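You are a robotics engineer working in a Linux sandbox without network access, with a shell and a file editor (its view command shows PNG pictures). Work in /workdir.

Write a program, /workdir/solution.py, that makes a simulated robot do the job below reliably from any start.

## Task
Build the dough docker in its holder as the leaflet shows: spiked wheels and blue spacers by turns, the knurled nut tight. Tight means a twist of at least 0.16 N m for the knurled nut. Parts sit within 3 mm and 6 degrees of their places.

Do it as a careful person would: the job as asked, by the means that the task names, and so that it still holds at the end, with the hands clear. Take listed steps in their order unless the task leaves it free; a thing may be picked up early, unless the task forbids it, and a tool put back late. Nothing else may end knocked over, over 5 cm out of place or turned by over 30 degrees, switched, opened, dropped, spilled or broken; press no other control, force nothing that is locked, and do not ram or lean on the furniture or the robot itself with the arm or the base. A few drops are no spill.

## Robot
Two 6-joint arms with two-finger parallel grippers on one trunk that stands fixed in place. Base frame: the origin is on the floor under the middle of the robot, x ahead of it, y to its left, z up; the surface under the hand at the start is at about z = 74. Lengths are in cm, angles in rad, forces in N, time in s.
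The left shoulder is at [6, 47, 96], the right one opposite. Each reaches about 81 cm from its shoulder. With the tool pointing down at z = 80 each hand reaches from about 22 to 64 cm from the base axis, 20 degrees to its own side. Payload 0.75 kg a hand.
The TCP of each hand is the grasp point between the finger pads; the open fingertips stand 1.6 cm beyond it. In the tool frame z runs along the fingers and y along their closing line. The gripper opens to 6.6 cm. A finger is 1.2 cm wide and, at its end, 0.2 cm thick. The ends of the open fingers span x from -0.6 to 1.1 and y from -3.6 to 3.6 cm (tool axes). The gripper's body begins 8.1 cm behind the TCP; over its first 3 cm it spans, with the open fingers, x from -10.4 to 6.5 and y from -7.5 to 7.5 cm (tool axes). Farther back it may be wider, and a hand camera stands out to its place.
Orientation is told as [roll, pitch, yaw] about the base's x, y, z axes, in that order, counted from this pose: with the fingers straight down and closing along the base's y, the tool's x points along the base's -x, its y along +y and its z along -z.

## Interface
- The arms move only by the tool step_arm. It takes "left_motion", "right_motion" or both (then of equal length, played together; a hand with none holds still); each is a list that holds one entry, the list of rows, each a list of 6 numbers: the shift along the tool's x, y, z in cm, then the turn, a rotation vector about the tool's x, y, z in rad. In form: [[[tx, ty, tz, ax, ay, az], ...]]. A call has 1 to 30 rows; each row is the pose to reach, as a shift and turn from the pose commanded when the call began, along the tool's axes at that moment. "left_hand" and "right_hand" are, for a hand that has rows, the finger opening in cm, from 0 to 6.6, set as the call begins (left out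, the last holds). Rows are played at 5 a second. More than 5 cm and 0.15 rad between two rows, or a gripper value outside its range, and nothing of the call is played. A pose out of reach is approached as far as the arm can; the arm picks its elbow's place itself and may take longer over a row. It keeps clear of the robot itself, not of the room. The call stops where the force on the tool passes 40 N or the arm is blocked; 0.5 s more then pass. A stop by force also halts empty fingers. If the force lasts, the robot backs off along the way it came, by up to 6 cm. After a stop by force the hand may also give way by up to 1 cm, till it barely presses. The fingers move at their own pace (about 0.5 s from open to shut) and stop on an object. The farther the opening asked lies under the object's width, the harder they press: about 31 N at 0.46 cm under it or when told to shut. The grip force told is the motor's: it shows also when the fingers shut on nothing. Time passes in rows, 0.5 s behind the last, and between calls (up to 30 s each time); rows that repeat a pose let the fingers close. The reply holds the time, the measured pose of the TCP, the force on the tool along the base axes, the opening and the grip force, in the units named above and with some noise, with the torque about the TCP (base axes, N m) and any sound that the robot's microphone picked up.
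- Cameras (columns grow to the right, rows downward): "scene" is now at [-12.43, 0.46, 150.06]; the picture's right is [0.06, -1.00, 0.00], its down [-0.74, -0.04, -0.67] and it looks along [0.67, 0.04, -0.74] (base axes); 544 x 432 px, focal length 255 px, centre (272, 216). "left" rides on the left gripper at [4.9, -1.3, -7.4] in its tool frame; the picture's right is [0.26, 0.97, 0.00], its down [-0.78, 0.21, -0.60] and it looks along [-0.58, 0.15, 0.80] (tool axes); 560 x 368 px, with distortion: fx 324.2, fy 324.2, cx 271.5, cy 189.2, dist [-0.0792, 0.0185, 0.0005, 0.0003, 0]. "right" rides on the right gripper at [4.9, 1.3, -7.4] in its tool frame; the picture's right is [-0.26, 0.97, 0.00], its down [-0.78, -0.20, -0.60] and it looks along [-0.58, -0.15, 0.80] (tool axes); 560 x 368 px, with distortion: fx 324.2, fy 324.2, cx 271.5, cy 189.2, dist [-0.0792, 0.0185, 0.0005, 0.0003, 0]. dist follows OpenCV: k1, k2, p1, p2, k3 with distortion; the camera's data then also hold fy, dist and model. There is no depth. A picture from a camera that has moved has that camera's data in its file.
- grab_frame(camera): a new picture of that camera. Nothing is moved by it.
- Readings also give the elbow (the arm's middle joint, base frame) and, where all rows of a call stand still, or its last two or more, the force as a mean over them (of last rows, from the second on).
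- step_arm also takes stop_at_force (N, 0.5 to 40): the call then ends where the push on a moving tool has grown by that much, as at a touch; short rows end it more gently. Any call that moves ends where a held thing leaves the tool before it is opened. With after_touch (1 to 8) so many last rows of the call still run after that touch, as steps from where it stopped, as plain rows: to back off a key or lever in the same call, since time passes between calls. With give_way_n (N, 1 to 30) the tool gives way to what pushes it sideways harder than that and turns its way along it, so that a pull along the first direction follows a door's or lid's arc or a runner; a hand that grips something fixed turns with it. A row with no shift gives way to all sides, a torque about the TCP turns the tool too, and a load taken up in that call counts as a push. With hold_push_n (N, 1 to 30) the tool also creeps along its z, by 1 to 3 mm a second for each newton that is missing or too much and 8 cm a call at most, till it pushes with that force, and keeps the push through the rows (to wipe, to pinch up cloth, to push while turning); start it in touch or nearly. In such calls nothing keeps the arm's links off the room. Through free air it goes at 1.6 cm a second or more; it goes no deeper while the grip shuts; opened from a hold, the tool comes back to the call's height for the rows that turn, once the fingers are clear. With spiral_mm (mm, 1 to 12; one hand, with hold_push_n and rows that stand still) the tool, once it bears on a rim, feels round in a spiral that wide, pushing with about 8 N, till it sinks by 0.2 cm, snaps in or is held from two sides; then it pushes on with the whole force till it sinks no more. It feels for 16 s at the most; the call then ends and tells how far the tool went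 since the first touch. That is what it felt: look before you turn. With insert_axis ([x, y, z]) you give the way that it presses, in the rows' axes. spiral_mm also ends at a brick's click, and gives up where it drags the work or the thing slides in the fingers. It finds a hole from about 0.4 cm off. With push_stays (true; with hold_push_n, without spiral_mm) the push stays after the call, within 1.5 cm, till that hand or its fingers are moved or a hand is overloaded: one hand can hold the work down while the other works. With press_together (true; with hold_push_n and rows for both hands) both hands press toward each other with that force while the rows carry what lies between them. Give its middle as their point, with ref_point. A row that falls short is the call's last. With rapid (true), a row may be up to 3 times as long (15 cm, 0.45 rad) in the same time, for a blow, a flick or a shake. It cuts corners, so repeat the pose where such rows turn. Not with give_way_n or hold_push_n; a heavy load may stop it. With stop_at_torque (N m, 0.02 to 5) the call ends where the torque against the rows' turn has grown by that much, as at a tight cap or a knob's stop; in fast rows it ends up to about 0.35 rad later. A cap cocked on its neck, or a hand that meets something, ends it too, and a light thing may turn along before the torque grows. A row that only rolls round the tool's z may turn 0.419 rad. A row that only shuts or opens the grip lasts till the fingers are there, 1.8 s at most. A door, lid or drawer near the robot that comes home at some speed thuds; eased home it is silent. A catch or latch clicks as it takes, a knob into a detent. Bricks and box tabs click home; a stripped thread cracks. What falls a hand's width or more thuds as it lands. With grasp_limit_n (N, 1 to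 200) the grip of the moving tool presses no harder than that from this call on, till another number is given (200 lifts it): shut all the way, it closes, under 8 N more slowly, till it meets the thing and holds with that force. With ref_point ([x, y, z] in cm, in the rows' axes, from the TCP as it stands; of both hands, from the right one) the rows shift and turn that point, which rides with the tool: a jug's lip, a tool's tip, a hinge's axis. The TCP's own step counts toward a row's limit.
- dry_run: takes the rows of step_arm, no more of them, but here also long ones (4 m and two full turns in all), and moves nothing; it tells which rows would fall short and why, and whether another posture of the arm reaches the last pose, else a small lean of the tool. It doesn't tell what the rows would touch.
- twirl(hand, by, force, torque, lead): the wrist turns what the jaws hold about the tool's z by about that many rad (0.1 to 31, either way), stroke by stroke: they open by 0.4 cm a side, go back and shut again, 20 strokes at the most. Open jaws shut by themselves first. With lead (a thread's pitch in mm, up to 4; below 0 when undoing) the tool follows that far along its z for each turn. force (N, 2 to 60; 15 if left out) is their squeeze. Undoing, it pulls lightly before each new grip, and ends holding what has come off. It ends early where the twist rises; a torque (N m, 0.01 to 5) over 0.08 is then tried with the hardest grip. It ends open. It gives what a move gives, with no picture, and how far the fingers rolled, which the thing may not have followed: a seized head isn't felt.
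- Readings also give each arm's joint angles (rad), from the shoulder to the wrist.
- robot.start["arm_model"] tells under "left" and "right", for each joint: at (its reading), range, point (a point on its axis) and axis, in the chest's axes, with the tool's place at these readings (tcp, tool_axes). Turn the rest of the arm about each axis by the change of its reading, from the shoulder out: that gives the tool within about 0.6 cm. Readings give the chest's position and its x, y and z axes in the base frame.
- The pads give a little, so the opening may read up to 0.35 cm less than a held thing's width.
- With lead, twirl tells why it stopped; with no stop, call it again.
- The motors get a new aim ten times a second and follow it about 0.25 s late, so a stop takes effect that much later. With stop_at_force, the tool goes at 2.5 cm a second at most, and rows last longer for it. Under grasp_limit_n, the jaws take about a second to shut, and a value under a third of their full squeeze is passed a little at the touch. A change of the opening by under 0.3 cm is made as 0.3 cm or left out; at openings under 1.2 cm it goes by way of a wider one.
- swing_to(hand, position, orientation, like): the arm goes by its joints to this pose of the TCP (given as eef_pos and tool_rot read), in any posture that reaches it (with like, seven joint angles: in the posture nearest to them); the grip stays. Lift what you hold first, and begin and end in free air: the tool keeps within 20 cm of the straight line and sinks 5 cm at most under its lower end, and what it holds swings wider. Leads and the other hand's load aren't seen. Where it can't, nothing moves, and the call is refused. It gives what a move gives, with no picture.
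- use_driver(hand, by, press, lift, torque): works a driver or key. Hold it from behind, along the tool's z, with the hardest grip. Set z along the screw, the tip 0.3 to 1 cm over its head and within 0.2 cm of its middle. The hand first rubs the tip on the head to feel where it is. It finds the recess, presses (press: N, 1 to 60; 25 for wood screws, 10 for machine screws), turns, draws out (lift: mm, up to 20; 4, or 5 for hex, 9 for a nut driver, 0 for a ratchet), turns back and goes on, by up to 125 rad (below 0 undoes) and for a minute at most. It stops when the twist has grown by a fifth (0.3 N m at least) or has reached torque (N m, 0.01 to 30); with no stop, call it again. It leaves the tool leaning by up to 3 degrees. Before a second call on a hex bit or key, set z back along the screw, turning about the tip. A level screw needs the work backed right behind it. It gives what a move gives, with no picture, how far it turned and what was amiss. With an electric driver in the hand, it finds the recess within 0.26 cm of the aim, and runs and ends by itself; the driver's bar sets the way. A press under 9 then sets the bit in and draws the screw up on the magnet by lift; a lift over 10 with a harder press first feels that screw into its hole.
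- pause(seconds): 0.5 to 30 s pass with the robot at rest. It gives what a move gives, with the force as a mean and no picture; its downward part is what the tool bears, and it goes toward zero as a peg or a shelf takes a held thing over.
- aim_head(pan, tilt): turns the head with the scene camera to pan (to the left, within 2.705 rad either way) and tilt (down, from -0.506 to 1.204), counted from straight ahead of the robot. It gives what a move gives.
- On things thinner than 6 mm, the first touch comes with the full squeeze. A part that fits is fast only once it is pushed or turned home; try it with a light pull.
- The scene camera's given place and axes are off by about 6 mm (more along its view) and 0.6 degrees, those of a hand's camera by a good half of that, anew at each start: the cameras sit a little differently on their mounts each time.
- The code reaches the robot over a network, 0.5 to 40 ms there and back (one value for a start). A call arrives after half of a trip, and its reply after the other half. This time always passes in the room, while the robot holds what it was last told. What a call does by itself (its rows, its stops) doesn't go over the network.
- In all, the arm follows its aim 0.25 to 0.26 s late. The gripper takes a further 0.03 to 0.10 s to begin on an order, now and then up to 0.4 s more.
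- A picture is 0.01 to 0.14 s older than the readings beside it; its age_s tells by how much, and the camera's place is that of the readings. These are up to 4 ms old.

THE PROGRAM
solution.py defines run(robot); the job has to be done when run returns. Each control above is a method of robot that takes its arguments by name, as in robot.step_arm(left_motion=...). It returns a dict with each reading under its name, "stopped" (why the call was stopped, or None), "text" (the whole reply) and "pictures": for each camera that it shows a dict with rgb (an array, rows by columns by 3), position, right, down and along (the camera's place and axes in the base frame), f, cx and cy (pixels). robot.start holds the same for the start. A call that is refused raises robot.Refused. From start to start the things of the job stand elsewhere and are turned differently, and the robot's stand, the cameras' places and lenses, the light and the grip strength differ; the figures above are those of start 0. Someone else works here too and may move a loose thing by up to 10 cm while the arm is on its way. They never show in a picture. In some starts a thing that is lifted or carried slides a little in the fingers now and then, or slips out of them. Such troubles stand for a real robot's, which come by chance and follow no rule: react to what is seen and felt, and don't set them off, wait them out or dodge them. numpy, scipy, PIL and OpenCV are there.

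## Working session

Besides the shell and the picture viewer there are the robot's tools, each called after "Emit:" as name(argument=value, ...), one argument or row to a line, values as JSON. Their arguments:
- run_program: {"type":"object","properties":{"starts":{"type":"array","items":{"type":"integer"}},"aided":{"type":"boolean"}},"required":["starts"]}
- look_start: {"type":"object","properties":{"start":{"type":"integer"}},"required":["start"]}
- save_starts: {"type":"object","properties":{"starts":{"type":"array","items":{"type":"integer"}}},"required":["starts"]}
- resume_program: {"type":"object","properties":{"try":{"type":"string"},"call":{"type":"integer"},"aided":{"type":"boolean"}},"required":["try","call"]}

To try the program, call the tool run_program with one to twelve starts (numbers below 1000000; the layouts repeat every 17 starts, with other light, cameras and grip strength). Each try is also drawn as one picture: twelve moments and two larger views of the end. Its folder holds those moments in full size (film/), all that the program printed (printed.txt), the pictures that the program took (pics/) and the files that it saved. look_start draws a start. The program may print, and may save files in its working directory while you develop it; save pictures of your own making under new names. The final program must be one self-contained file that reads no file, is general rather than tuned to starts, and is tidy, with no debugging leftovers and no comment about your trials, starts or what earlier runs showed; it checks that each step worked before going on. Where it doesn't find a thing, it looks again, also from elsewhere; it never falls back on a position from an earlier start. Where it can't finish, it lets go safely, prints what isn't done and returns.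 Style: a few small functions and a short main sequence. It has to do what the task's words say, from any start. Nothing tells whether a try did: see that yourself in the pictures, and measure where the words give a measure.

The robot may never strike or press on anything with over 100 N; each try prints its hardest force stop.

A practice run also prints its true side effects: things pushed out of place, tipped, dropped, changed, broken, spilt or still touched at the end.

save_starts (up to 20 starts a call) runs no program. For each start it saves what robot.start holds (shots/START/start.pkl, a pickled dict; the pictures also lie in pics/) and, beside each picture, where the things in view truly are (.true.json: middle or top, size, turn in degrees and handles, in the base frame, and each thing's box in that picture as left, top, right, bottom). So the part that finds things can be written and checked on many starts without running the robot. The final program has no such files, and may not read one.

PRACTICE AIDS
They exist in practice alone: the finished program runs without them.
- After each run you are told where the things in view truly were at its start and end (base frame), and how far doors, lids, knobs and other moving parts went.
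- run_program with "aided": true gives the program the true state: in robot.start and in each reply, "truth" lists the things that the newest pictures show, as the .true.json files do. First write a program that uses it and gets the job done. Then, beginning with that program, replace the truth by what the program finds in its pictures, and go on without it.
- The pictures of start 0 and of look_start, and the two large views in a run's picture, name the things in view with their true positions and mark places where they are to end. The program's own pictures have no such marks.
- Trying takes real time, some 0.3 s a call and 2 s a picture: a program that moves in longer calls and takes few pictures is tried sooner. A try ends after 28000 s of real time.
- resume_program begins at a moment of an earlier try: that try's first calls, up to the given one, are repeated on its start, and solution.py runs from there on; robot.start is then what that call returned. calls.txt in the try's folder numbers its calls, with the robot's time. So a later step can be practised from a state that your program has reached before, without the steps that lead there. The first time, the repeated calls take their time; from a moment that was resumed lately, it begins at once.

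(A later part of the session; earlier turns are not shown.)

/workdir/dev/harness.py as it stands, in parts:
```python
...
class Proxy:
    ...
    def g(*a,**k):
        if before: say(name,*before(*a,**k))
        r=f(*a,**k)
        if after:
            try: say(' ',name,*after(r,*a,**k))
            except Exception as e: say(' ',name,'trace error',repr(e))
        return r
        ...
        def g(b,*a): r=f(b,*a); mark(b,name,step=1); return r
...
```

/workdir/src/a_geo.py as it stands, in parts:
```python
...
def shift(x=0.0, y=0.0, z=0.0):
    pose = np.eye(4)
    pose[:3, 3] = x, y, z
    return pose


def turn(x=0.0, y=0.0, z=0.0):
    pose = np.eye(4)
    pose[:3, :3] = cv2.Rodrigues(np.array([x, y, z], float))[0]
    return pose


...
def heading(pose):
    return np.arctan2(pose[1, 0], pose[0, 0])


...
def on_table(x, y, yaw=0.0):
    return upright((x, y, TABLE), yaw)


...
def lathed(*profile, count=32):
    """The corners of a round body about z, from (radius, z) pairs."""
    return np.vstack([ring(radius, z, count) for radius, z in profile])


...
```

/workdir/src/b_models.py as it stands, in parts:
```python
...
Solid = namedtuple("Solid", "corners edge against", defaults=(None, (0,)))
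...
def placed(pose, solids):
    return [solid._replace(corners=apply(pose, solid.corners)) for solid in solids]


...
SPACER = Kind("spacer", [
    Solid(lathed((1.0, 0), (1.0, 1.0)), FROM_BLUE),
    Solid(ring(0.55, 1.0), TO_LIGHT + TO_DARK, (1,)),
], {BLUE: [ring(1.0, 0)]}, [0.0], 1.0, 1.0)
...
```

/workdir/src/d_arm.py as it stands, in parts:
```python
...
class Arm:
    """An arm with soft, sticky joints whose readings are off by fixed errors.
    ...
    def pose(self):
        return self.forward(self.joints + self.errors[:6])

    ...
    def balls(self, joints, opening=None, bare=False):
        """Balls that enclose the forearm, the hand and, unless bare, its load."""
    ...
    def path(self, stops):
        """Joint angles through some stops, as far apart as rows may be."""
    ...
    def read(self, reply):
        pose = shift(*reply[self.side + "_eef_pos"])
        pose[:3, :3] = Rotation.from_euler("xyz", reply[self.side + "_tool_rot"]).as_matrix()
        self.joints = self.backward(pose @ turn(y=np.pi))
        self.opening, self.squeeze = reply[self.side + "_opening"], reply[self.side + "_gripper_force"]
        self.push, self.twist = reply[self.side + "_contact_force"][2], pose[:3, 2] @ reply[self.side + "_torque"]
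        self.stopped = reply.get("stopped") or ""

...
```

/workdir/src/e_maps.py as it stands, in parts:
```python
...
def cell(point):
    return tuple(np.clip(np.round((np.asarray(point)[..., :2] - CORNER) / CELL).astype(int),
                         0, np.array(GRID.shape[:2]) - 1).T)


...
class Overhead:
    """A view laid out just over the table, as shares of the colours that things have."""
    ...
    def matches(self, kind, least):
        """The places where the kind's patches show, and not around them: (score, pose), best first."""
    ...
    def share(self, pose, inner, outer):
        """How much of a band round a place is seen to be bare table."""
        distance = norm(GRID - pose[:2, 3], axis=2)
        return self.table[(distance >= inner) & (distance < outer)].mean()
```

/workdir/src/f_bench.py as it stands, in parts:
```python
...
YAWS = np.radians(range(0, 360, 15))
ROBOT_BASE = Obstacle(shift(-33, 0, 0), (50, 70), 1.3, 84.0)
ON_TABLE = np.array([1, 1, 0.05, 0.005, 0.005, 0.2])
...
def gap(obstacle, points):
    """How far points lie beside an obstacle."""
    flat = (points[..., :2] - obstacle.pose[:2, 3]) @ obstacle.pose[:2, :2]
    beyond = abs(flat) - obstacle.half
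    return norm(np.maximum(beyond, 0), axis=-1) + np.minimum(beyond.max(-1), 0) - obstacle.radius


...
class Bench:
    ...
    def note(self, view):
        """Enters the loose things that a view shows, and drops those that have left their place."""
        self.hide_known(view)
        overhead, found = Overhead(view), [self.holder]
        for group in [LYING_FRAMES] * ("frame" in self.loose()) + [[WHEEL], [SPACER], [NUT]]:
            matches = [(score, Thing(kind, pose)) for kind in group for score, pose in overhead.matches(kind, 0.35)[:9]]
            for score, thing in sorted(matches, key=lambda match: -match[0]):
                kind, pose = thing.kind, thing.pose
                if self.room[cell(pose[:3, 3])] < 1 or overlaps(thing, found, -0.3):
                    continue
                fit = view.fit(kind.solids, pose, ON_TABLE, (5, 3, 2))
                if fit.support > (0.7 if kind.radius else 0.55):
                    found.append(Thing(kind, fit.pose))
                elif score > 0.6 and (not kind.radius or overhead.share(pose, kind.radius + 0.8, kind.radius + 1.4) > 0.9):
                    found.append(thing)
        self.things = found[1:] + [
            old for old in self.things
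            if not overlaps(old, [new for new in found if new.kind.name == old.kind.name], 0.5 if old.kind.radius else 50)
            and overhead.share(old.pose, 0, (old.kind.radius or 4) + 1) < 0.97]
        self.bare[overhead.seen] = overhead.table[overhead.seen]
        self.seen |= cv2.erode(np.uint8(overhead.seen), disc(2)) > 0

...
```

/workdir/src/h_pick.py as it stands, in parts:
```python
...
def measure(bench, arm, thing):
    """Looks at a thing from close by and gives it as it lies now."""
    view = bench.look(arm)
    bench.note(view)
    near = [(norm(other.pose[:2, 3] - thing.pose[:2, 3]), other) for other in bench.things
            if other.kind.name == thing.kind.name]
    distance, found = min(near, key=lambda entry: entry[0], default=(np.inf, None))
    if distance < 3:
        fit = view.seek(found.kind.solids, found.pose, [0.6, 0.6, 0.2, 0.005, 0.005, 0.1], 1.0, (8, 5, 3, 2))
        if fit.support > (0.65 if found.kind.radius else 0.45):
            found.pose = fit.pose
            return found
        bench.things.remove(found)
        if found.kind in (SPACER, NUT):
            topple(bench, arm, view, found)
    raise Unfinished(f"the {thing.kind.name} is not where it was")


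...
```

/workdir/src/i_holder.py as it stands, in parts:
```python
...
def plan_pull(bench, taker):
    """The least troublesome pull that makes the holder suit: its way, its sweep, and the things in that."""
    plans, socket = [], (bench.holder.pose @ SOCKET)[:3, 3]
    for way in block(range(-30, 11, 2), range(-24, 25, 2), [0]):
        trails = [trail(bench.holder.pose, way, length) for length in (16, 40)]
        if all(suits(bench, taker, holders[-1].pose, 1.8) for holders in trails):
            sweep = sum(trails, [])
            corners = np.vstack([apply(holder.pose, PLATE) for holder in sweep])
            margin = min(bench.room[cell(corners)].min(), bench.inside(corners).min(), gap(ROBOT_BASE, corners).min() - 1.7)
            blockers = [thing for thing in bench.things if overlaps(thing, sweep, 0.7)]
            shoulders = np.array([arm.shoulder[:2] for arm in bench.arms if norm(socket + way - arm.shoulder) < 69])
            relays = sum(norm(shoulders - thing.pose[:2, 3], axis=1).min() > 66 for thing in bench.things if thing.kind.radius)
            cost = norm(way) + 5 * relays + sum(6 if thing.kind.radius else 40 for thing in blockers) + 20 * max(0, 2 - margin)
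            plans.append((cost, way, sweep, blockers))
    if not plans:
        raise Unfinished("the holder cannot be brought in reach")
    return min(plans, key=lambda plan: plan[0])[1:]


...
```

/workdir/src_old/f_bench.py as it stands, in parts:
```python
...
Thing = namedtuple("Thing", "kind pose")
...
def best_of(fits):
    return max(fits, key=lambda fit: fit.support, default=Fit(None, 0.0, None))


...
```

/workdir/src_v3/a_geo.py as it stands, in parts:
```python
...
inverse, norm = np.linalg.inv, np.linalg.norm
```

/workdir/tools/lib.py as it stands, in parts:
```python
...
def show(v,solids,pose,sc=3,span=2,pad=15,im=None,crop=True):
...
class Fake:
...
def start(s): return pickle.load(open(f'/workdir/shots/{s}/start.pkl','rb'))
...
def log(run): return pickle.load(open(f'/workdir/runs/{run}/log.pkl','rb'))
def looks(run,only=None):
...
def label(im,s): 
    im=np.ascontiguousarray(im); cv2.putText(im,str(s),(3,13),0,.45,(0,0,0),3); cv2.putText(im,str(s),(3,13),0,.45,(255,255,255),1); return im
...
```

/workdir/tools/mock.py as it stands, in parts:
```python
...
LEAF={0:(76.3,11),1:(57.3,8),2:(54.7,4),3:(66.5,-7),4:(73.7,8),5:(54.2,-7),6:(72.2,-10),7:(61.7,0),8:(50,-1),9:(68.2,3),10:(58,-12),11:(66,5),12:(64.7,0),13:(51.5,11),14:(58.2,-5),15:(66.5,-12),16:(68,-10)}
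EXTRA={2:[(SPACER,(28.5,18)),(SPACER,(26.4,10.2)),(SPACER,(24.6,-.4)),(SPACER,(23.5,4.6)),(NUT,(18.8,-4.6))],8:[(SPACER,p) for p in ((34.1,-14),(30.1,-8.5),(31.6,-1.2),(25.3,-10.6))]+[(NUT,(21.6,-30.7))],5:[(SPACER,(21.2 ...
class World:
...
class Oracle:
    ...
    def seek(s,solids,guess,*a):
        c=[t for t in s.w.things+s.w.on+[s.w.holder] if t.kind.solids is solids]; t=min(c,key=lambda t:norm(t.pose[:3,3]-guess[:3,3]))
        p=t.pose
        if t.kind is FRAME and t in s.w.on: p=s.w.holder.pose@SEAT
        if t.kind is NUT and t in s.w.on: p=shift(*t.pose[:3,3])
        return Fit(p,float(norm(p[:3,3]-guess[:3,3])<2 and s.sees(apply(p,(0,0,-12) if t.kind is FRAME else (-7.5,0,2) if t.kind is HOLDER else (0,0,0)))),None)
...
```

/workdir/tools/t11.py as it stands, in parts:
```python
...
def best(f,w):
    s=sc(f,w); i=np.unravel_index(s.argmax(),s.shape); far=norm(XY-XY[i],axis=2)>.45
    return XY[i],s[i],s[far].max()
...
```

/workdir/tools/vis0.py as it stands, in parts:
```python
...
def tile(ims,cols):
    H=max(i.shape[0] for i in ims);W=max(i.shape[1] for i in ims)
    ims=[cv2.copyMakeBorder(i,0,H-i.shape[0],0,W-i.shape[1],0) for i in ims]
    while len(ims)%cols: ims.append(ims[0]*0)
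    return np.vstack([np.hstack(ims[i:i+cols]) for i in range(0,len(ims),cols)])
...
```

```bash
cd /workdir && cat > tools/t24.py <<'EOF'
exec(open('/workdir/tools/lib.py').read())
R=Fake(start(13)); A={s:Arm(R,s,np.zeros(12)) for s in ('left','right')}
O=ROBOT_BASE._replace(radius=0); rows=[]
for r in sorted(glob.glob('/workdir/runs/0[34]*')):
    r=os.path.basename(r)
    try: L=log(r)
    except Exception: continue
    for e in L:
        if e[0]=='call' and e[2]=='step_arm':
            s='left' if 'left_motion' in e[3] else 'right'; a=A[s]; a.read(e[4]); B=a.balls(a.joints)
            b=gap(O,B[:,:3]); u=B[:,2]-O.top; g=np.hypot(np.maximum(b,0),np.maximum(u,0))+np.minimum(np.maximum(b,u),0)-B[:,3]
            if g.min()<2.2 or 'body' in e[4]['text']: rows.append((g.min(),r,e[1],s,g.argmin(),B[g.argmin()],a.pose[:3,3],round(float(np.arccos(-a.pose[2,2])),2),'BODY' if 'body' in e[4]['text'] else ''))
for x in sorted(rows,key=lambda x:x[0])[:60]: print(*[np.round(y,2) if isinstance(y,float) else y for y in x])
EOF
python3 tools/t24.py; grep -h -B3 -A30 "^22 80" runs/*/printed.txt | cut -c1-200 | head -50
```

```text
0.06 038_start5 212 left 6 [20.88 -3.7  85.75  4.2 ] [34.09  2.7  79.97] 0.51 
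0.07 038_start5 214 left 6 [21.26 -3.25 84.32  4.2 ] [34.64  2.73 78.48] 0.51 
0.24 038_start5 215 left 6 [21.44 -2.79 83.21  4.2 ] [34.81  3.09 77.26] 0.5 
0.28 030_start10 43 right 1 [ 19.36 -16.8   85.26   2.4 ] [ 24.31 -14.23  76.11] 0.02 
0.29 030_start10 42 right 1 [ 19.33 -16.74  85.34   2.4 ] [ 24.28 -14.14  76.19] 0.02 BODY
0.3 030_start10 41 right 1 [ 19.3  -16.81  85.41   2.4 ] [ 24.23 -14.26  76.24] 0.02 
0.31 038_start5 174 left 3 [19.46  8.21 84.5   2.2 ] [21.17  7.44 74.83] 0.38 
0.33 038_start13 297 right 0 [19.63  0.94 84.73  2.4 ] [24.65  3.77 75.69] 0.04 
0.33 038_start13 298 right 0 [19.63  0.95 84.73  2.4 ] [24.65  3.78 75.69] 0.04 BODY
0.33 038_start5 173 left 3 [19.48  8.22 84.52  2.2 ] [21.2   7.44 74.85] 0.38 
0.38 038_start13 299 right 0 [19.67  1.03 84.77  2.4 ] [24.69  3.9  75.74] 0.04 
0.48 035_start1 382 right 3 [18.8   3.17 85.99  2.2 ] [25.83  4.47 79.21] 0.3 
0.6 038_start13 293 right 12 [19.9   1.32 83.9   2.3 ] [24.23  3.71 79.87] 0.04 
0.72 038_start5 216 left 6 [21.92 -2.39 81.76  4.2 ] [35.25  3.46 75.69] 0.49 
0.73 038_start5 217 left 6 [21.93 -2.4  81.75  4.2 ] [35.26  3.45 75.68] 0.49 
0.75 038_start3 134 left 6 [21.51  3.48 86.04  4.2 ] [34.25 -3.   79.36] 0.45 
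0.79 038_start13 212 left 12 [20.09 14.86 83.97  2.3 ] [22.56 10.51 80.01] 0.44 
0.8 038_start13 216 left 0 [20.17 15.8  84.41  2.4 ] [21.29  9.46 75.84] 0.45 BODY
0.8 038_start13 215 left 12 [20.1  13.04 80.06  2.3 ] [21.28  9.55 76.1 ] 0.44 
0.81 038_start13 217 left 0 [20.18 15.79 84.41  2.4 ] [21.3   9.45 75.84] 0.45 BODY
0.82 038_start13 218 left 0 [20.19 15.74 84.4   2.4 ] [21.31  9.4  75.83] 0.45 
0.9 038_start13 175 left 1 [20.3   7.21 83.46  2.4 ] [25.89 11.72 75.5 ] 0.45 
0.92 038_start13 174 left 1 [20.32  7.15 83.58  2.4 ] [25.9  11.65 75.61] 0.45 
0.96 038_start13 296 right 0 [19.72  0.9  85.97  2.4 ] [24.7   3.59 76.87] 0.03 
0.96 035_start1 384 right 3 [19.94  3.66 85.15  2.2 ] [27.01  5.03 78.42] 0.31 
1.02 038_start3 136 left 6 [22.12  3.46 85.02  4.2 ] [34.58 -3.53 78.34] 0.45 
1.06 035_start1 583 right 14 [18.61 -4.15 74.68  0.55] [20.07 -2.54 75.5 ] 0.65 
1.06 038_start13 308 right 3 [17.85  7.97 87.15  2.2 ] [24.87  9.03 80.32] 0.31 
1.06 035_start1 385 right 3 [20.26  3.7  84.13  2.2 ] [27.24  5.1  77.32] 0.3 
1.07 035_start1 584 right 14 [18.62 -4.15 74.69  0.55] [20.08 -2.54 75.5 ] 0.65 
1.08 035_start1 219 right 4 [19.3  -5.34 86.33  2.2 ] [26.41 -6.06 79.55] 0.31 
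1.11 038_start13 258 left 0 [20.35  8.91 85.04  2.4 ] [25.03  4.49 76.47] 0.44 
1.11 035_start7 153 left 6 [22.29  6.9  84.46  4.2 ] [32.05 -3.67 77.98] 0.46 
1.12 038_start4 123 left 6 [21.7  -0.26 86.5   4.2 ] [34.36  6.47 79.92] 0.45 
1.15 035_start1 609 left 17 [20.45 16.69 82.34  2.3 ] [21.74 11.99 78.24] 0.02 
1.16 038_start13 173 left 1 [20.39  6.33 85.09  2.4 ] [25.92 10.9  77.13] 0.46 
1.17 035_start1 605 left 17 [20.47 16.83 82.4   2.3 ] [21.75 12.13 78.28] 0.02 BODY
1.18 035_start1 607 left 17 [20.48 16.81 82.4   2.3 ] [21.76 12.1  78.29] 0.02 BODY
1.18 038_start3 137 left 6 [22.38  3.14 83.75  4.2 ] [34.79 -3.92 77.04] 0.45 
1.18 035_start1 606 left 17 [20.48 16.81 82.41  2.3 ] [21.76 12.11 78.29] 0.02 BODY
1.23 038_start5 218 left 6 [21.87 -2.27 86.41  4.2 ] [35.2   3.62 80.39] 0.49 
1.23 038_start13 259 left 0 [20.63  8.15 83.97  2.4 ] [25.28  3.6  75.45] 0.45 
1.24 035_start1 604 left 17 [20.54 16.84 82.54  2.3 ] [21.83 12.13 78.43] 0.02 
1.24 038_start13 261 left 0 [20.64  8.1  83.88  2.4 ] [25.3   3.45 75.42] 0.46 
1.28 035_start1 602 left 17 [20.54 16.9  84.53  2.3 ] [21.84 12.14 80.49] 0.03 
1.3 038_start13 260 left 0 [20.7   8.14 83.91  2.4 ] [25.36  3.55 75.42] 0.45 
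1.3 035_start7 154 left 6 [22.5   6.51 83.58  4.2 ] [32.33 -4.02 77.15] 0.46 
1.37 035_start7 151 left 6 [21.93  7.92 86.58  4.2 ] [31.76 -2.65 80.22] 0.47 
1.4 035_start1 386 right 3 [20.6   3.67 82.7   2.2 ] [27.48  5.07 75.79] 0.29 
1.41 035_start1 585 right 14 [18.96 -3.06 74.68  0.55] [20.16 -2.37 75.48] 0.65 
1.45 038_start15 268 left 12 [20.75  4.04 82.32  2.3 ] [23.48 -0.59 78.89] 0.63 
1.46 038_start15 273 left 0 [20.86  4.21 82.53  2.4 ] [22.29 -3.38 75.09] 0.64 
1.47 035_start1 387 right 3 [20.67  3.69 82.67  2.2 ] [27.57  5.13 75.79] 0.29 
1.47 038_start15 272 left 0 [20.87  4.28 82.52  2.4 ] [22.31 -3.28 75.06] 0.63 
1.47 035_start1 586 right 14 [19.02 -3.01 79.26  0.55] [20.22 -2.32 80.06] 0.65 
1.49 038_start4 125 left 6 [22.62 -0.75 84.86  4.2 ] [34.88  6.51 78.1 ] 0.44 
1.5 038_start13 214 left 12 [20.8  13.69 82.06  2.3 ] [22.05 10.2  78.13] 0.44 BODY
1.5 038_start8 257 left 0 [20.9  -4.77 83.75  2.4 ] [25.33 -9.69 75.32] 0.4 
1.51 038_start8 258 left 0 [20.91 -4.84 83.77  2.4 ] [25.32 -9.78 75.34] 0.4 
1.57 038_start13 219 left 12 [20.87 12.06 84.21  2.3 ] [21.27  9.31 80.27] 0.44 
22 80 every row is in reach
22 80 right hand would fall short: row 1 (row 1: the arm would meet the robot's body; short by 1.5 cm and 0.087 rad; no clear posture reaches the last pose from here; it does with the tool turned by [
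22 80 right hand would fall short: row 1 (row 1: joint 6 at its end (1 is at the shoulder); short by 5.8 cm and 0.681 rad; no clear posture reaches the last pose from here; it does with the tool turne
18 78 right hand would fall short: row 1 (row 1: the arm would meet the robot's body; short by 7.0 cm and 0.82 rad; no clear posture reaches the last pose from here)
18 78 right hand would fall short: row 1 (row 1: the arm would meet the robot's body; short by 7.9 cm and 0.367 rad; no clear posture reaches the last pose from here)
18 78 right hand would fall short: row 1 (row 1: the arm would meet the robot's body; short by 7.8 cm and 0.75 rad; no clear posture reaches the last pose from here)
16 78 right hand would fall short: row 1 (row 1: the arm would meet the robot's body; short by 9.6 cm and 1.065 rad; no clear posture reaches the last pose from here)
16 78 right hand would fall short: row 1 (row 1: the arm would meet the robot's body; short by 9.9 cm and 0.436 rad; no clear posture reaches the last pose from here)
16 78 right hand would fall short: row 1 (row 1: the arm would meet the robot's body; short by 9.3 cm and 0.855 rad; no clear posture reaches the last pose from here)
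14 78 right hand would fall short: row 1 (row 1: the arm would meet the robot's body; short by 11.7 cm and 1.222 rad; no clear posture reaches the last pose from here)
14 78 right hand would fall short: row 1 (row 1: the arm would meet the robot's body; short by 11.5 cm and 0.489 rad; no clear posture reaches the last pose from here)
14 78 right hand would fall short: row 1 (row 1: the arm would meet the robot's body; short by 10.7 cm and 0.925 rad; no clear posture reaches the last pose from here)
20 90 every row is in reach
20 90 every row is in reach
20 90 right hand would fall short: row 1 (row 1: joint 6 at its end (1 is at the shoulder); short by 5.0 cm and 0.576 rad; another posture of the arm reaches the last pose)
18 90 every row is in reach
18 90 every row is in reach
18 90 right hand would fall short: row 1 (row 1: joint 6 at its end (1 is at the shoulder); short by 4.9 cm and 0.524 rad; another posture of the arm reaches the last pose)
```

```bash
cd /workdir && sed -i 's/(50, 70), 1.3, 84.0)/(50, 70), 0.6, 84.0)/' src/f_bench.py && sed -i 's/corners).min() - 1.7)/corners).min() - 2.4)/' src/i_holder.py && sed -i 's/13:\[(NUT,(18.6,-7))\]/13:[(NUT,(19.9,-21.2)),(SPACER,(20.5,8.6))],1:[(SPACER,(18.9,-2.4))]/' tools/mock.py && (timeout 560 python3 tools/mock.py 2 13 > v/m1.txt 2>&1 & timeout 560 python3 tools/mock.py 1 15 > v/m2.txt 2>&1; wait); cat v/m1.txt v/m2.txt | cut -c1-330
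cat > tools/t25.py <<'EOF'
exec(open('/workdir/tools/lib.py').read())
ims=[]
for r,ns in (('038_start15',(312,578)),('038_start13',(309,)),('038_start12',(253,))):
    for n,v in looks(r,ns).items():
        T=[t for t in v.truth if 'spacer' in t['name'] and t['centre'][2]<76]; T.sort(key=lambda t:norm(np.array(t['centre'][:2])-v.tcp[:2,3])); print(r,n,T[:1],v.tcp[:3,3])
        if not T: continue
        t0=time.time(); thing=Thing(SPACER,on_table(*T[0]['centre'][:2])@shift(.8,-.5))
        radius, half = thing.kind.radius, thing.kind.thickness / 2
        body = Solid(lathed((radius, -half), (radius, half)), thing.kind.solids[0].edge)
        solids = placed(shift(z=radius - 0.05) @ turn(x=np.pi / 2), [body])
        F=[v.seek(solids, on_table(*thing.pose[:2, 3], yaw), ON_TABLE * (1, 1, 3, 1, 1, 1), 1.0) for yaw in YAWS[:12:2]]
        flat=v.seek(SPACER.solids,thing.pose,[0.6, 0.6, 0.2, 0.005, 0.005, 0.1],1.0,(8,5,3,2))
        print([(round(f.support,2),round(np.degrees(heading(f.pose)))) for f in F],best_of(F).pose[:3,3],'flat',flat.support,time.time()-t0)
        ims.append(label(cv2.resize(show(v,solids,best_of(F).pose,3,pad=30),(330,330)),n))
cv2.imwrite('/workdir/v/a.png',tile(ims,4))
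EOF
python3 tools/t25.py
```

```text
The dough docker is built and its nut is tight.
== 2/0 on 11 t 458 calls 267 pics 65 cpu 7 pulled 0 socket [38.   8.5]->[38.   8.5] yaw -90->-90 {}
The dough docker is built and its nut is tight.
== 13/0 on 11 t 539 calls 303 pics 70 cpu 26 pulled 7 socket [38.4 -7.4]->[34.4 -1.4] yaw 91->78 {'moved wheel': 2}
The dough docker is built and its nut is tight.
== 1/0 on 11 t 580 calls 310 pics 72 cpu 24 pulled 16 socket [ 40.2 -12. ]->[36.2  3. ] yaw 100->94 {'moved wheel': 1}
The dough docker is built and its nut is tight.
== 15/0 on 11 t 620 calls 339 pics 75 cpu 34 pulled 17 socket [53.4 -4.6]->[40.4  6.4] yaw -150->-104 {'moved spacer': 2, 'moved wheel': 1, 'moved nut': 1}
038_start15 312 [{'name': 'wheel spacer', 'centre': [32.7, -16.1, 74.9], 'size': [2.0, 2.0, 1.0], 'yaw': -177.0, 'tilt': 90, 'foot_top_z': [73.6, 76.2]}] [ 33.34 -19.33  79.25]
[(np.float64(0.92), 2), (np.float64(0.92), 3), (np.float64(0.28), 88), (np.float64(0.32), 93), (np.float64(0.28), 142), (np.float64(0.88), -179)] [ 33.16 -16.15  73.93] flat 0.3625 0.6689167022705078
038_start15 578 [{'name': 'wheel spacer', 'centre': [32.7, -16.1, 74.9], 'size': [2.0, 2.0, 1.0], 'yaw': -177.0, 'tilt': 90, 'foot_top_z': [73.6, 76.2]}] [ 31.67 -18.59  79.59]
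[(np.float64(0.94), 3), (np.float64(0.94), 3), (np.float64(0.31), 68), (np.float64(0.31), 91), (np.float64(0.31), 95), (np.float64(0.92), -178)] [ 33.19 -16.33  73.96] flat 0.3291139240506329 0.5585238933563232
038_start13 309 [{'name': 'wheel spacer', 'centre': [27.7, 8.2, 74.9], 'size': [2.0, 2.0, 1.0], 'yaw': 96.0, 'tilt': 90, 'foot_top_z': [73.6, 76.2]}] [25.36  8.08 80.44]
[(np.float64(0.46), 15), (np.float64(0.43), 39), (np.float64(0.96), 92), (np.float64(0.98), 95), (np.float64(1.0), 97), (np.float64(0.38), 148)] [28.14  7.86 73.67] flat 0.647887323943662 0.8007147312164307
038_start12 253 [{'name': 'wheel spacer', 'centre': [34.9, 3.6, 74.5], 'size': [2.0, 2.0, 1.0], 'yaw': 86.0, 'tilt': 0, 'foot_top_z': [74.0, 75.0]}] [32.01  2.05 78.94]
[(np.float64(0.47), -4), (np.float64(0.42), 20), (np.float64(0.5), 76), (np.float64(0.5), 79), (np.float64(0.4), 124), (np.float64(0.49), 174)] [35.19  3.95 73.26] flat 0.9866666666666667 0.8015151023864746
```

```bash
cd /workdir && cat > tools/t26.py <<'EOF'
exec(open('/workdir/tools/lib.py').read())
S={}
for r in sorted(glob.glob('/workdir/runs/038*')):
    r=os.path.basename(r); best={}
    for e in log(r):
        if e[0]=='fit' and e[9]=='measure': best[e[1],len(e[5])]=max(best.get((e[1],len(e[5])),0),e[8])
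    for (n,k),s in best.items(): S.setdefault(k,[]).append((round(float(s),2),r[9:],n))
for k,v in S.items(): print(k,len(v),sorted(v)[:9])
for r,a,b,p in (('038_start15',36,80,(32.7,-16.1)),('038_start15',314,380,(32.7,-16.1)),('038_start13',303,310,(27.7,8.2))):
    for n,v in looks(r,range(a,b)).items():
        o=Overhead(v)
        if not o.seen[cell(np.array(p))]: continue
        M=[(round(float(s),2),q[:2,3],round(o.share(q,1.8,2.4),2)) for s,q in o.matches(SPACER,.15) if norm(q[:2,3]-p)<2]
        print(r,n,round(norm(v.pose[:3,3]-(*p,75))),M)
EOF
python3 tools/t26.py
```

```text
8 13 [(0.72, '14', 88), (0.73, '0', 51), (0.74, '9', 83), (0.75, '8', 91), (0.77, '4', 63), (0.77, '6', 110), (0.78, '9', 45), (0.79, '15', 120), (0.8, '3', 75)]
14 67 [(0.0, '8', 173), (0.84, '8', 44), (0.86, '8', 279), (0.88, '8', 233), (0.89, '8', 32), (0.89, '8', 332), (0.91, '5', 43), (0.93, '8', 130), (0.93, '8', 187)]
2 70 [(0.0, '12', 253), (0.33, '15', 312), (0.35, '15', 578), (0.61, '13', 309), (0.78, '6', 213), (0.82, '8', 151), (0.82, '8', 254), (0.83, '12', 266), (0.84, '13', 213)]
038_start15 56 32 [(0.56, array([ 33.25, -16.25]), np.float64(0.57))]
038_start15 62 32 [(0.56, array([ 33.25, -16.5 ]), np.float64(1.0)), (0.56, array([ 33.25, -16.25]), np.float64(1.0))]
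038_start15 68 29 [(0.63, array([ 33.25, -16.25]), np.float64(0.67))]
038_start15 78 26 [(0.63, array([ 33.25, -16.25]), np.float64(1.0))]
038_start15 336 29 [(0.64, array([ 33.25, -16.5 ]), np.float64(1.0)), (0.64, array([ 33.25, -16.25]), np.float64(1.0))]
038_start15 347 39 []
038_start15 358 27 [(0.69, array([ 33.25, -16.25]), np.float64(0.84))]
038_start13 306 31 [(0.66, array([27.25,  7.75]), np.float64(1.0)), (0.66, array([27.5 ,  7.75]), np.float64(1.0))]
038_start13 309 15 [(0.92, array([28.  ,  7.75]), np.float64(1.0))]
```

```bash
cd /workdir && python3 - <<'EOF'
def sub(f,a,b,n=1):
    s=open(f).read(); assert s.count(a)>=1,(f,a); open(f,'w').write(s.replace(a,b) if n==0 else s.replace(a,b,n))
sub('src/h_pick.py','(0.65 if found.kind.radius else 0.45)','(0.72 if found.kind.radius else 0.45)')
sub('src/f_bench.py','''                elif score > 0.6 and (not kind.radius or overhead.share(pose, kind.radius + 0.8, kind.radius + 1.4) > 0.9):''','''                elif score > (0.45 if kind is SPACER else 0.6) and (
                        not kind.radius or overhead.share(pose, kind.radius + 0.8, kind.radius + 1.4) > 0.9):''')
EOF
python3 tools/build.py all
```

```text
built 1799 lines
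```

Emit:
run_program(
  starts=[18,19,24,28,33,5,8,9,14,15,4,13],
  aided=true,
)

```text
start 18: the program ran to its end; ended at 884 s after 572 calls; force stops 0; side effects: none; picture: runs/040_start18/film.png
truly, at the start (base frame, cm): docker holder middle [38.9, -4.6, 79.4], turned 100.0 degrees; docker frame middle [34.9, -36.1, 75.3], turned -81.0 degrees; spiked wheel middle [22.4, 12.4, 74.7], turned -29.0 degrees; spiked wheel middle [22.5, 23.7, 74.7], turned 83.0 degrees; spiked wheel middle [35.1, 15.6, 74.7], turned 93.0 degrees; spiked wheel middle [44.0, 35.1, 74.7], turned 46.0 degrees; spiked wheel middle [44.9, 17.5, 74.7], turned 101.0 degrees; knurled nut middle [24.8, -20.4, 74.7], turned -111.0 degrees; leaflet middle [68.6, 8.0, 87.3], turned -97.0 degrees
truly, at the end (base frame, cm): docker holder middle [35.8, 9.9, 79.4], turned 102.0 degrees; docker frame middle [35.5, 11.4, 83.2], turned 102.0 degrees; spiked wheel middle [37.4, 2.6, 88.8], turned 14.0 degrees; spiked wheel middle [37.4, 2.6, 86.4], turned 135.0 degrees; spiked wheel middle [37.4, 2.6, 84.0], turned 169.0 degrees; spiked wheel middle [37.4, 2.6, 81.7], turned 50.0 degrees; spiked wheel middle [37.4, 2.6, 79.3], turned 134.0 degrees; knurled nut middle [37.4, 2.6, 90.5], turned 153.0 degrees
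setbacks 3

start 19: the program ran to its end; ended at 678 s after 466 calls; force stops 0; side effects: none; picture: runs/040_start19/film.png
truly, at the start (base frame, cm): docker holder middle [38.0, 1.0, 79.4], turned -90.0 degrees; docker frame middle [38.9, -25.7, 75.3], turned -72.0 degrees; spiked wheel middle [22.1, 18.2, 74.7], turned -170.0 degrees; wheel spacer middle [28.5, 18.0, 74.5], turned -95.0 degrees; spiked wheel middle [22.9, 39.4, 74.7], turned 151.0 degrees; wheel spacer middle [26.4, 10.2, 74.5], turned -72.0 degrees; spiked wheel middle [35.4, 20.7, 74.7], turned 63.0 degrees; wheel spacer middle [24.6, -0.4, 74.5], turned 15.0 degrees; spiked wheel middle [53.1, 35.1, 74.7], turned -101.0 degrees; wheel spacer middle [23.5, 4.6, 74.5], turned -17.0 degrees; spiked wheel middle [48.3, 15.5, 74.7], turned -60.0 degrees; leaflet middle [66.0, 4.4, 87.3], turned -98.0 degrees
truly, at the end (base frame, cm): docker holder middle [38.0, 1.0, 79.4], turned -90.0 degrees; docker frame middle [38.0, -0.4, 83.2], turned -90.0 degrees; spiked wheel middle [38.0, 8.5, 86.4], turned -90.0 degrees; spiked wheel middle [38.0, 8.5, 88.8], turned -151.0 degrees; spiked wheel middle [38.1, 8.5, 84.0], turned 14.0 degrees; spiked wheel middle [38.1, 8.6, 81.7], turned -120.0 degrees; spiked wheel middle [38.1, 8.5, 79.3], turned -61.0 degrees; knurled nut middle [38.1, 8.5, 90.5], turned -34.0 degrees
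setbacks 3

start 24: the program ran to its end; ended at 569 s after 364 calls; force stops 0; side effects: none; picture: runs/040_start24/film.png
truly, at the start (base frame, cm): docker holder middle [44.3, -0.9, 79.4], turned -94.0 degrees; docker frame middle [35.9, -29.6, 75.3], turned -98.0 degrees; spiked wheel middle [35.3, 24.8, 74.7], turned -51.0 degrees; spiked wheel middle [30.1, 39.7, 74.7], turned 137.0 degrees; spiked wheel middle [45.5, 23.0, 74.7], turned 105.0 degrees; spiked wheel middle [50.8, 39.5, 74.7], turned 121.0 degrees; wheel spacer middle [33.8, -4.6, 74.5], turned -170.0 degrees; spiked wheel middle [55.3, 9.4, 74.7], turned -102.0 degrees; knurled nut middle [30.3, 0.8, 74.7], turned 18.0 degrees; leaflet middle [74.5, -10.3, 87.3], turned -87.0 degrees
truly, at the end (base frame, cm): docker holder middle [44.3, -0.9, 79.4], turned -94.0 degrees; docker frame middle [44.1, -2.4, 83.2], turned -94.0 degrees; spiked wheel middle [44.8, 6.5, 81.7], turned 30.0 degrees; spiked wheel middle [44.8, 6.5, 86.4], turned -120.0 degrees; spiked wheel middle [44.8, 6.5, 84.0], turned 121.0 degrees; spiked wheel middle [44.8, 6.5, 88.8], turned -89.0 degrees; knurled nut middle [31.7, 5.1, 75.3], turned -11.0 degrees
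ERROR Unfinished()
setbacks 8

start 28: the program ran to its end; ended at 879 s after 573 calls; force stops 0; side effects: none; picture: runs/040_start28/film.png
truly, at the start (base frame, cm): docker holder middle [51.3, -1.0, 79.4], turned 112.0 degrees; docker frame middle [38.2, -28.3, 75.3], turned -105.0 degrees; spiked wheel middle [32.3, 20.2, 74.7], turned 69.0 degrees; wheel spacer middle [31.8, 13.0, 74.5], turned -129.0 degrees; spiked wheel middle [32.8, 35.6, 74.7], turned 2.0 degrees; wheel spacer middle [37.6, 0.9, 74.5], turned 74.0 degrees; spiked wheel middle [52.9, 26.6, 74.7], turned -96.0 degrees; wheel spacer middle [29.1, 3.8, 74.5], turned -81.0 degrees; spiked wheel middle [44.8, 43.8, 74.7], turned -95.0 degrees; wheel spacer middle [32.5, -1.0, 74.5], turned 2.0 degrees; spiked wheel middle [54.7, 17.8, 74.7], turned -105.0 degrees; knurled nut middle [29.8, -10.0, 74.7], turned -89.0 degrees
truly, at the end (base frame, cm): docker holder middle [41.9, 16.8, 79.4], turned 112.0 degrees; docker frame middle [41.4, 18.2, 83.2], turned 112.0 degrees; spiked wheel middle [44.7, 9.8, 79.3], turned 15.0 degrees; spiked wheel middle [44.7, 9.9, 86.4], turned 45.0 degrees; spiked wheel middle [44.7, 9.8, 84.0], turned 165.0 degrees; spiked wheel middle [44.7, 9.8, 81.7], turned 165.0 degrees; spiked wheel middle [44.7, 9.8, 88.8], turned -90.0 degrees; knurled nut middle [44.7, 9.9, 90.5], turned -64.0 degrees
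setbacks 1

start 33: the program ran to its end; ended at 790 s after 508 calls; force stops 0; side effects: none; picture: runs/040_start33/film.png
truly, at the start (base frame, cm): docker holder middle [50.1, -10.2, 79.4], turned -77.0 degrees; docker frame middle [55.2, -38.3, 75.3], turned -107.0 degrees; spiked wheel middle [34.8, 12.3, 74.7], turned 96.0 degrees; wheel spacer middle [33.1, -2.3, 74.5], turned -13.0 degrees; spiked wheel middle [29.9, 32.6, 74.7], turned -96.0 degrees; wheel spacer middle [38.8, -8.9, 74.5], turned 100.0 degrees; spiked wheel middle [42.7, 10.8, 74.7], turned -6.0 degrees; wheel spacer middle [38.5, -18.9, 74.5], turned 132.0 degrees; spiked wheel middle [39.2, 21.3, 74.7], turned 164.0 degrees; wheel spacer middle [30.7, -18.3, 74.5], turned -69.0 degrees; spiked wheel middle [54.2, 10.2, 74.7], turned 112.0 degrees; knurled nut middle [34.1, -12.9, 74.7], turned 149.0 degrees
truly, at the end (base frame, cm): docker holder middle [44.1, -1.7, 79.4], turned -62.0 degrees; docker frame middle [44.7, -3.0, 83.2], turned -62.0 degrees; spiked wheel middle [40.6, 4.9, 88.8], turned 104.0 degrees; spiked wheel middle [40.6, 4.9, 81.7], turned -15.0 degrees; spiked wheel middle [40.6, 4.9, 79.3], turned -25.0 degrees; spiked wheel middle [40.6, 4.9, 86.4], turned 90.0 degrees; spiked wheel middle [40.6, 4.9, 84.0], turned 89.0 degrees; knurled nut middle [40.6, 4.9, 90.5], turned 160.0 degrees
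setbacks 0

start 5: the program ran to its end; ended at 660 s after 402 calls; force stops 0; side effects: none; picture: runs/040_start5/film.png
truly, at the start (base frame, cm): docker holder middle [46.2, -6.5, 79.4], turned -94.0 degrees; docker frame middle [34.9, -34.2, 75.3], turned -77.0 degrees; spiked wheel middle [28.6, 10.9, 74.7], turned 150.0 degrees; spiked wheel middle [29.4, 25.1, 74.7], turned -179.0 degrees; wheel spacer middle [36.8, 5.7, 74.5], turned -6.0 degrees; spiked wheel middle [39.9, 12.9, 74.7], turned -126.0 degrees; wheel spacer middle [27.8, -10.3, 74.5], turned -98.0 degrees; spiked wheel middle [34.3, 37.4, 74.7], turned 162.0 degrees; wheel spacer middle [37.3, -14.1, 74.5], turned -16.0 degrees; spiked wheel middle [47.4, 23.8, 74.7], turned 103.0 degrees; knurled nut middle [36.4, -1.4, 74.7], turned 136.0 degrees; leaflet middle [66.4, -7.1, 87.3], turned -99.0 degrees
truly, at the end (base frame, cm): docker holder middle [43.2, -2.2, 79.4], turned -81.0 degrees; docker frame middle [43.5, -3.7, 83.2], turned -81.0 degrees; spiked wheel middle [42.0, 5.1, 84.1], turned -166.0 degrees; wheel spacer middle [42.0, 5.2, 80.5], turned -114.0 degrees; spiked wheel middle [29.4, 25.1, 74.7], turned -179.0 degrees; wheel spacer middle [36.0, 5.7, 74.5], turned -8.0 degrees; spiked wheel middle [42.1, 5.2, 81.7], turned -104.0 degrees; wheel spacer middle [42.0, 5.2, 82.9], turned -56.0 degrees; spiked wheel middle [42.0, 5.2, 86.5], turned 30.0 degrees; wheel spacer middle [42.1, 5.2, 85.3], turned 45.0 degrees; spiked wheel middle [42.1, 5.2, 79.3], turned 59.0 degrees; knurled nut middle [36.4, -1.4, 74.7], turned 136.0 degrees; leaflet middle [66.4, -7.1, 87.3], turned -99.0 degrees
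ERROR Unfinished()
setbacks 7

start 8: the program ran to its end; ended at 727 s after 475 calls; force stops 0; side effects: none; picture: runs/040_start8/film.png
truly, at the start (base frame, cm): docker holder middle [42.4, -10.3, 79.4], turned -93.0 degrees; docker frame middle [41.4, -38.5, 75.3], turned -71.0 degrees; spiked wheel middle [23.7, 13.0, 74.7], turned 166.0 degrees; spiked wheel middle [34.9, 25.2, 74.7], turned 168.0 degrees; spiked wheel middle [35.9, 13.7, 74.7], turned -57.0 degrees; spiked wheel middle [43.7, 22.9, 74.7], turned -105.0 degrees; spiked wheel middle [44.9, 10.7, 74.7], turned 174.0 degrees; leaflet middle [65.9, -1.1, 87.3], turned -108.0 degrees
truly, at the end (base frame, cm): docker holder middle [40.0, -2.5, 79.4], turned -78.0 degrees; docker frame middle [40.3, -3.9, 83.2], turned -78.0 degrees; spiked wheel middle [38.4, 4.9, 81.7], turned -45.0 degrees; spiked wheel middle [38.4, 4.9, 79.3], turned 91.0 degrees; spiked wheel middle [38.5, 4.9, 86.4], turned -43.0 degrees; spiked wheel middle [38.4, 4.9, 88.8], turned -149.0 degrees; spiked wheel middle [38.4, 4.9, 84.0], turned -179.0 degrees; knurled nut middle [38.4, 4.9, 90.5], turned 161.0 degrees
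setbacks 0

start 9: the program ran to its end; ended at 685 s after 468 calls; force stops 0; side effects: none; picture: runs/040_start9/film.png
truly, at the start (base frame, cm): docker holder middle [51.4, 3.2, 79.4], turned -2.0 degrees; docker frame middle [55.9, -19.3, 75.3], turned -89.0 degrees; spiked wheel middle [32.2, 20.4, 74.7], turned 97.0 degrees; wheel spacer middle [27.9, 0.5, 74.5], turned -89.0 degrees; spiked wheel middle [35.1, 34.5, 74.7], turned 156.0 degrees; wheel spacer middle [30.4, 8.5, 74.5], turned -74.0 degrees; spiked wheel middle [44.5, 16.0, 74.7], turned -104.0 degrees; wheel spacer middle [34.1, 0.1, 74.5], turned -3.0 degrees; spiked wheel middle [53.2, 27.4, 74.7], turned 12.0 degrees; wheel spacer middle [44.5, -7.2, 74.5], turned -81.0 degrees; spiked wheel middle [53.8, 14.8, 74.7], turned 61.0 degrees; knurled nut middle [41.2, -16.8, 74.7], turned 7.0 degrees
truly, at the end (base frame, cm): docker holder middle [46.2, 6.4, 79.4], turned -5.0 degrees; docker frame middle [47.7, 6.2, 83.2], turned -5.0 degrees; spiked wheel middle [38.7, 7.0, 88.8], turned 74.0 degrees; spiked wheel middle [38.8, 7.0, 86.4], turned 74.0 degrees; spiked wheel middle [38.7, 7.0, 81.7], turned -105.0 degrees; spiked wheel middle [38.7, 6.9, 79.3], turned -32.0 degrees; spiked wheel middle [38.7, 7.0, 84.0], turned 44.0 degrees; knurled nut middle [38.7, 7.0, 90.5], turned 73.0 degrees
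setbacks 1

start 14: the program ran to its end; ended at 923 s after 605 calls; force stops 0; side effects: none; picture: runs/040_start14/film.png
truly, at the start (base frame, cm): docker holder middle [43.4, -9.5, 79.4], turned 105.0 degrees; docker frame middle [30.7, -39.1, 75.3], turned -125.0 degrees; spiked wheel middle [28.5, 13.3, 74.7], turned -71.0 degrees; spiked wheel middle [31.5, 31.4, 74.7], turned -19.0 degrees; spiked wheel middle [37.5, 11.7, 74.7], turned 12.0 degrees; spiked wheel middle [44.9, 32.2, 74.7], turned 98.0 degrees; spiked wheel middle [50.8, 16.7, 74.7], turned 148.0 degrees; knurled nut middle [24.8, -16.9, 74.7], turned 100.0 degrees; leaflet middle [70.0, -5.1, 87.3], turned -93.0 degrees
truly, at the end (base frame, cm): docker holder middle [37.0, 13.6, 79.4], turned 106.0 degrees; docker frame middle [36.7, 15.0, 83.2], turned 105.0 degrees; spiked wheel middle [39.1, 6.4, 88.8], turned -60.0 degrees; spiked wheel middle [39.1, 6.4, 86.4], turned 14.0 degrees; spiked wheel middle [39.0, 6.4, 81.7], turned 15.0 degrees; spiked wheel middle [39.1, 6.4, 79.3], turned 59.0 degrees; spiked wheel middle [39.1, 6.4, 84.0], turned 135.0 degrees; knurled nut middle [39.0, 6.4, 90.5], turned 4.0 degrees
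setbacks 0

start 15: the program ran to its end; ended at 988 s after 618 calls; force stops 0; side effects: none; picture: runs/040_start15/film.png
truly, at the start (base frame, cm): docker holder middle [46.9, -8.3, 79.4], turned -150.0 degrees; docker frame middle [41.8, -32.7, 75.3], turned -74.0 degrees; spiked wheel middle [31.2, 16.6, 74.7], turned 143.0 degrees; spiked wheel middle [27.4, 27.5, 74.7], turned -72.0 degrees; spiked wheel middle [43.2, 11.0, 74.7], turned -76.0 degrees; spiked wheel middle [52.5, 19.3, 74.7], turned -76.0 degrees; spiked wheel middle [57.8, 9.4, 74.7], turned 123.0 degrees; leaflet middle [76.2, -12.0, 87.3], turned -97.0 degrees
truly, at the end (base frame, cm): docker holder middle [38.3, -2.0, 79.4], turned -104.0 degrees; docker frame middle [37.9, -3.3, 83.2], turned -105.0 degrees; spiked wheel middle [40.2, 5.4, 79.3], turned -136.0 degrees; spiked wheel middle [40.2, 5.3, 86.4], turned 44.0 degrees; spiked wheel middle [40.2, 5.4, 84.0], turned -90.0 degrees; spiked wheel middle [40.2, 5.4, 81.7], turned 56.0 degrees; spiked wheel middle [40.2, 5.3, 88.8], turned 105.0 degrees; knurled nut middle [40.1, 5.3, 90.5], turned 158.0 degrees
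setbacks 4

start 4: the program ran to its end; ended at 700 s after 474 calls; force stops 0; side effects: none; picture: runs/040_start4/film.png
truly, at the start (base frame, cm): docker holder middle [56.6, 2.1, 79.4], turned -104.0 degrees; docker frame middle [55.0, -29.3, 75.3], turned -118.0 degrees; spiked wheel middle [44.8, 24.2, 74.7], turned 177.0 degrees; wheel spacer middle [36.8, 7.9, 74.5], turned 20.0 degrees; spiked wheel middle [43.9, 32.0, 74.7], turned -91.0 degrees; wheel spacer middle [35.2, 1.0, 74.5], turned -151.0 degrees; spiked wheel middle [52.4, 21.7, 74.7], turned 12.0 degrees; wheel spacer middle [53.2, -14.0, 74.5], turned -4.0 degrees; spiked wheel middle [53.5, 39.1, 74.7], turned 63.0 degrees; wheel spacer middle [44.1, -5.2, 74.5], turned 159.0 degrees; spiked wheel middle [62.8, 27.3, 74.7], turned -16.0 degrees; knurled nut middle [42.4, -10.8, 74.7], turned 154.0 degrees
truly, at the end (base frame, cm): docker holder middle [48.4, 3.8, 79.4], turned -66.0 degrees; docker frame middle [49.0, 2.5, 83.2], turned -67.0 degrees; spiked wheel middle [45.4, 10.7, 84.0], turned -180.0 degrees; spiked wheel middle [45.4, 10.7, 86.4], turned -134.0 degrees; spiked wheel middle [45.4, 10.7, 88.8], turned 0.0 degrees; spiked wheel middle [45.4, 10.8, 81.7], turned 60.0 degrees; spiked wheel middle [45.4, 10.7, 79.3], turned -30.0 degrees; knurled nut middle [45.4, 10.7, 90.5], turned -154.0 degrees
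setbacks 0

start 13: the program ran to its end; ended at 728 s after 474 calls; force stops 0; side effects: none; picture: runs/040_start13/film.png
truly, at the start (base frame, cm): docker holder middle [38.3, 0.1, 79.4], turned 91.0 degrees; docker frame middle [39.3, -29.7, 75.3], turned -96.0 degrees; spiked wheel middle [28.3, 18.6, 74.7], turned -91.0 degrees; wheel spacer middle [25.8, 12.4, 74.5], turned 88.0 degrees; spiked wheel middle [23.9, 31.8, 74.7], turned 72.0 degrees; wheel spacer middle [25.0, 2.9, 74.5], turned -176.0 degrees; spiked wheel middle [36.0, 17.7, 74.7], turned -18.0 degrees; spiked wheel middle [40.7, 32.5, 74.7], turned 88.0 degrees; wheel spacer middle [29.4, -14.0, 74.5], turned -58.0 degrees; spiked wheel middle [45.1, 20.0, 74.7], turned -44.0 degrees; leaflet middle [61.8, 11.0, 87.3], turned -88.0 degrees
truly, at the end (base frame, cm): docker holder middle [35.4, 5.4, 79.4], turned 80.0 degrees; docker frame middle [35.7, 6.9, 83.2], turned 80.0 degrees; spiked wheel middle [34.0, -2.0, 84.0], turned -15.0 degrees; spiked wheel middle [34.0, -2.0, 86.4], turned 165.0 degrees; spiked wheel middle [34.0, -2.0, 79.3], turned -76.0 degrees; spiked wheel middle [34.1, -2.0, 81.7], turned -45.0 degrees; spiked wheel middle [34.0, -1.9, 88.8], turned -45.0 degrees; knurled nut middle [34.0, -1.9, 90.5], turned -17.0 degrees
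setbacks 1
```

```bash
cd /workdir && ls && ls runs | tail -30 && wc -l src/* && cat tools/p.sh
```

```text
dev
pics
runs
shots
solution.py
src
src_old
src_v1
src_v2
src_v3
src_v4
start0
tools
trace.txt
v
035_start11
035_start2
035_start7
036_start2
037_start4
038_start0
038_start10
038_start12
038_start13
038_start14
038_start15
038_start3
038_start4
038_start5
038_start6
038_start8
038_start9
039_start13
040_start13
040_start14
040_start15
040_start18
040_start19
040_start24
040_start28
040_start33
040_start4
040_start5
040_start8
040_start9
   91 src/a_geo.py
   96 src/b_models.py
  128 src/c_view.py
  202 src/d_arm.py
   69 src/e_maps.py
  302 src/f_bench.py
   89 src/g_survey.py
  134 src/h_pick.py
  106 src/i_holder.py
   59 src/j_tip.py
  130 src/k_frame.py
   88 src/l_thread.py
   97 src/m_nut.py
   54 src/n_main.py
 1645 total
#!/bin/bash
# p.sh run [width] : the trace without tracebacks
f=/workdir/runs/$1/trace.txt; [ -f $f ] || f=/workdir/runs/$1/printed.txt
grep "^\[" $f | cut -c1-${2:-200}
```

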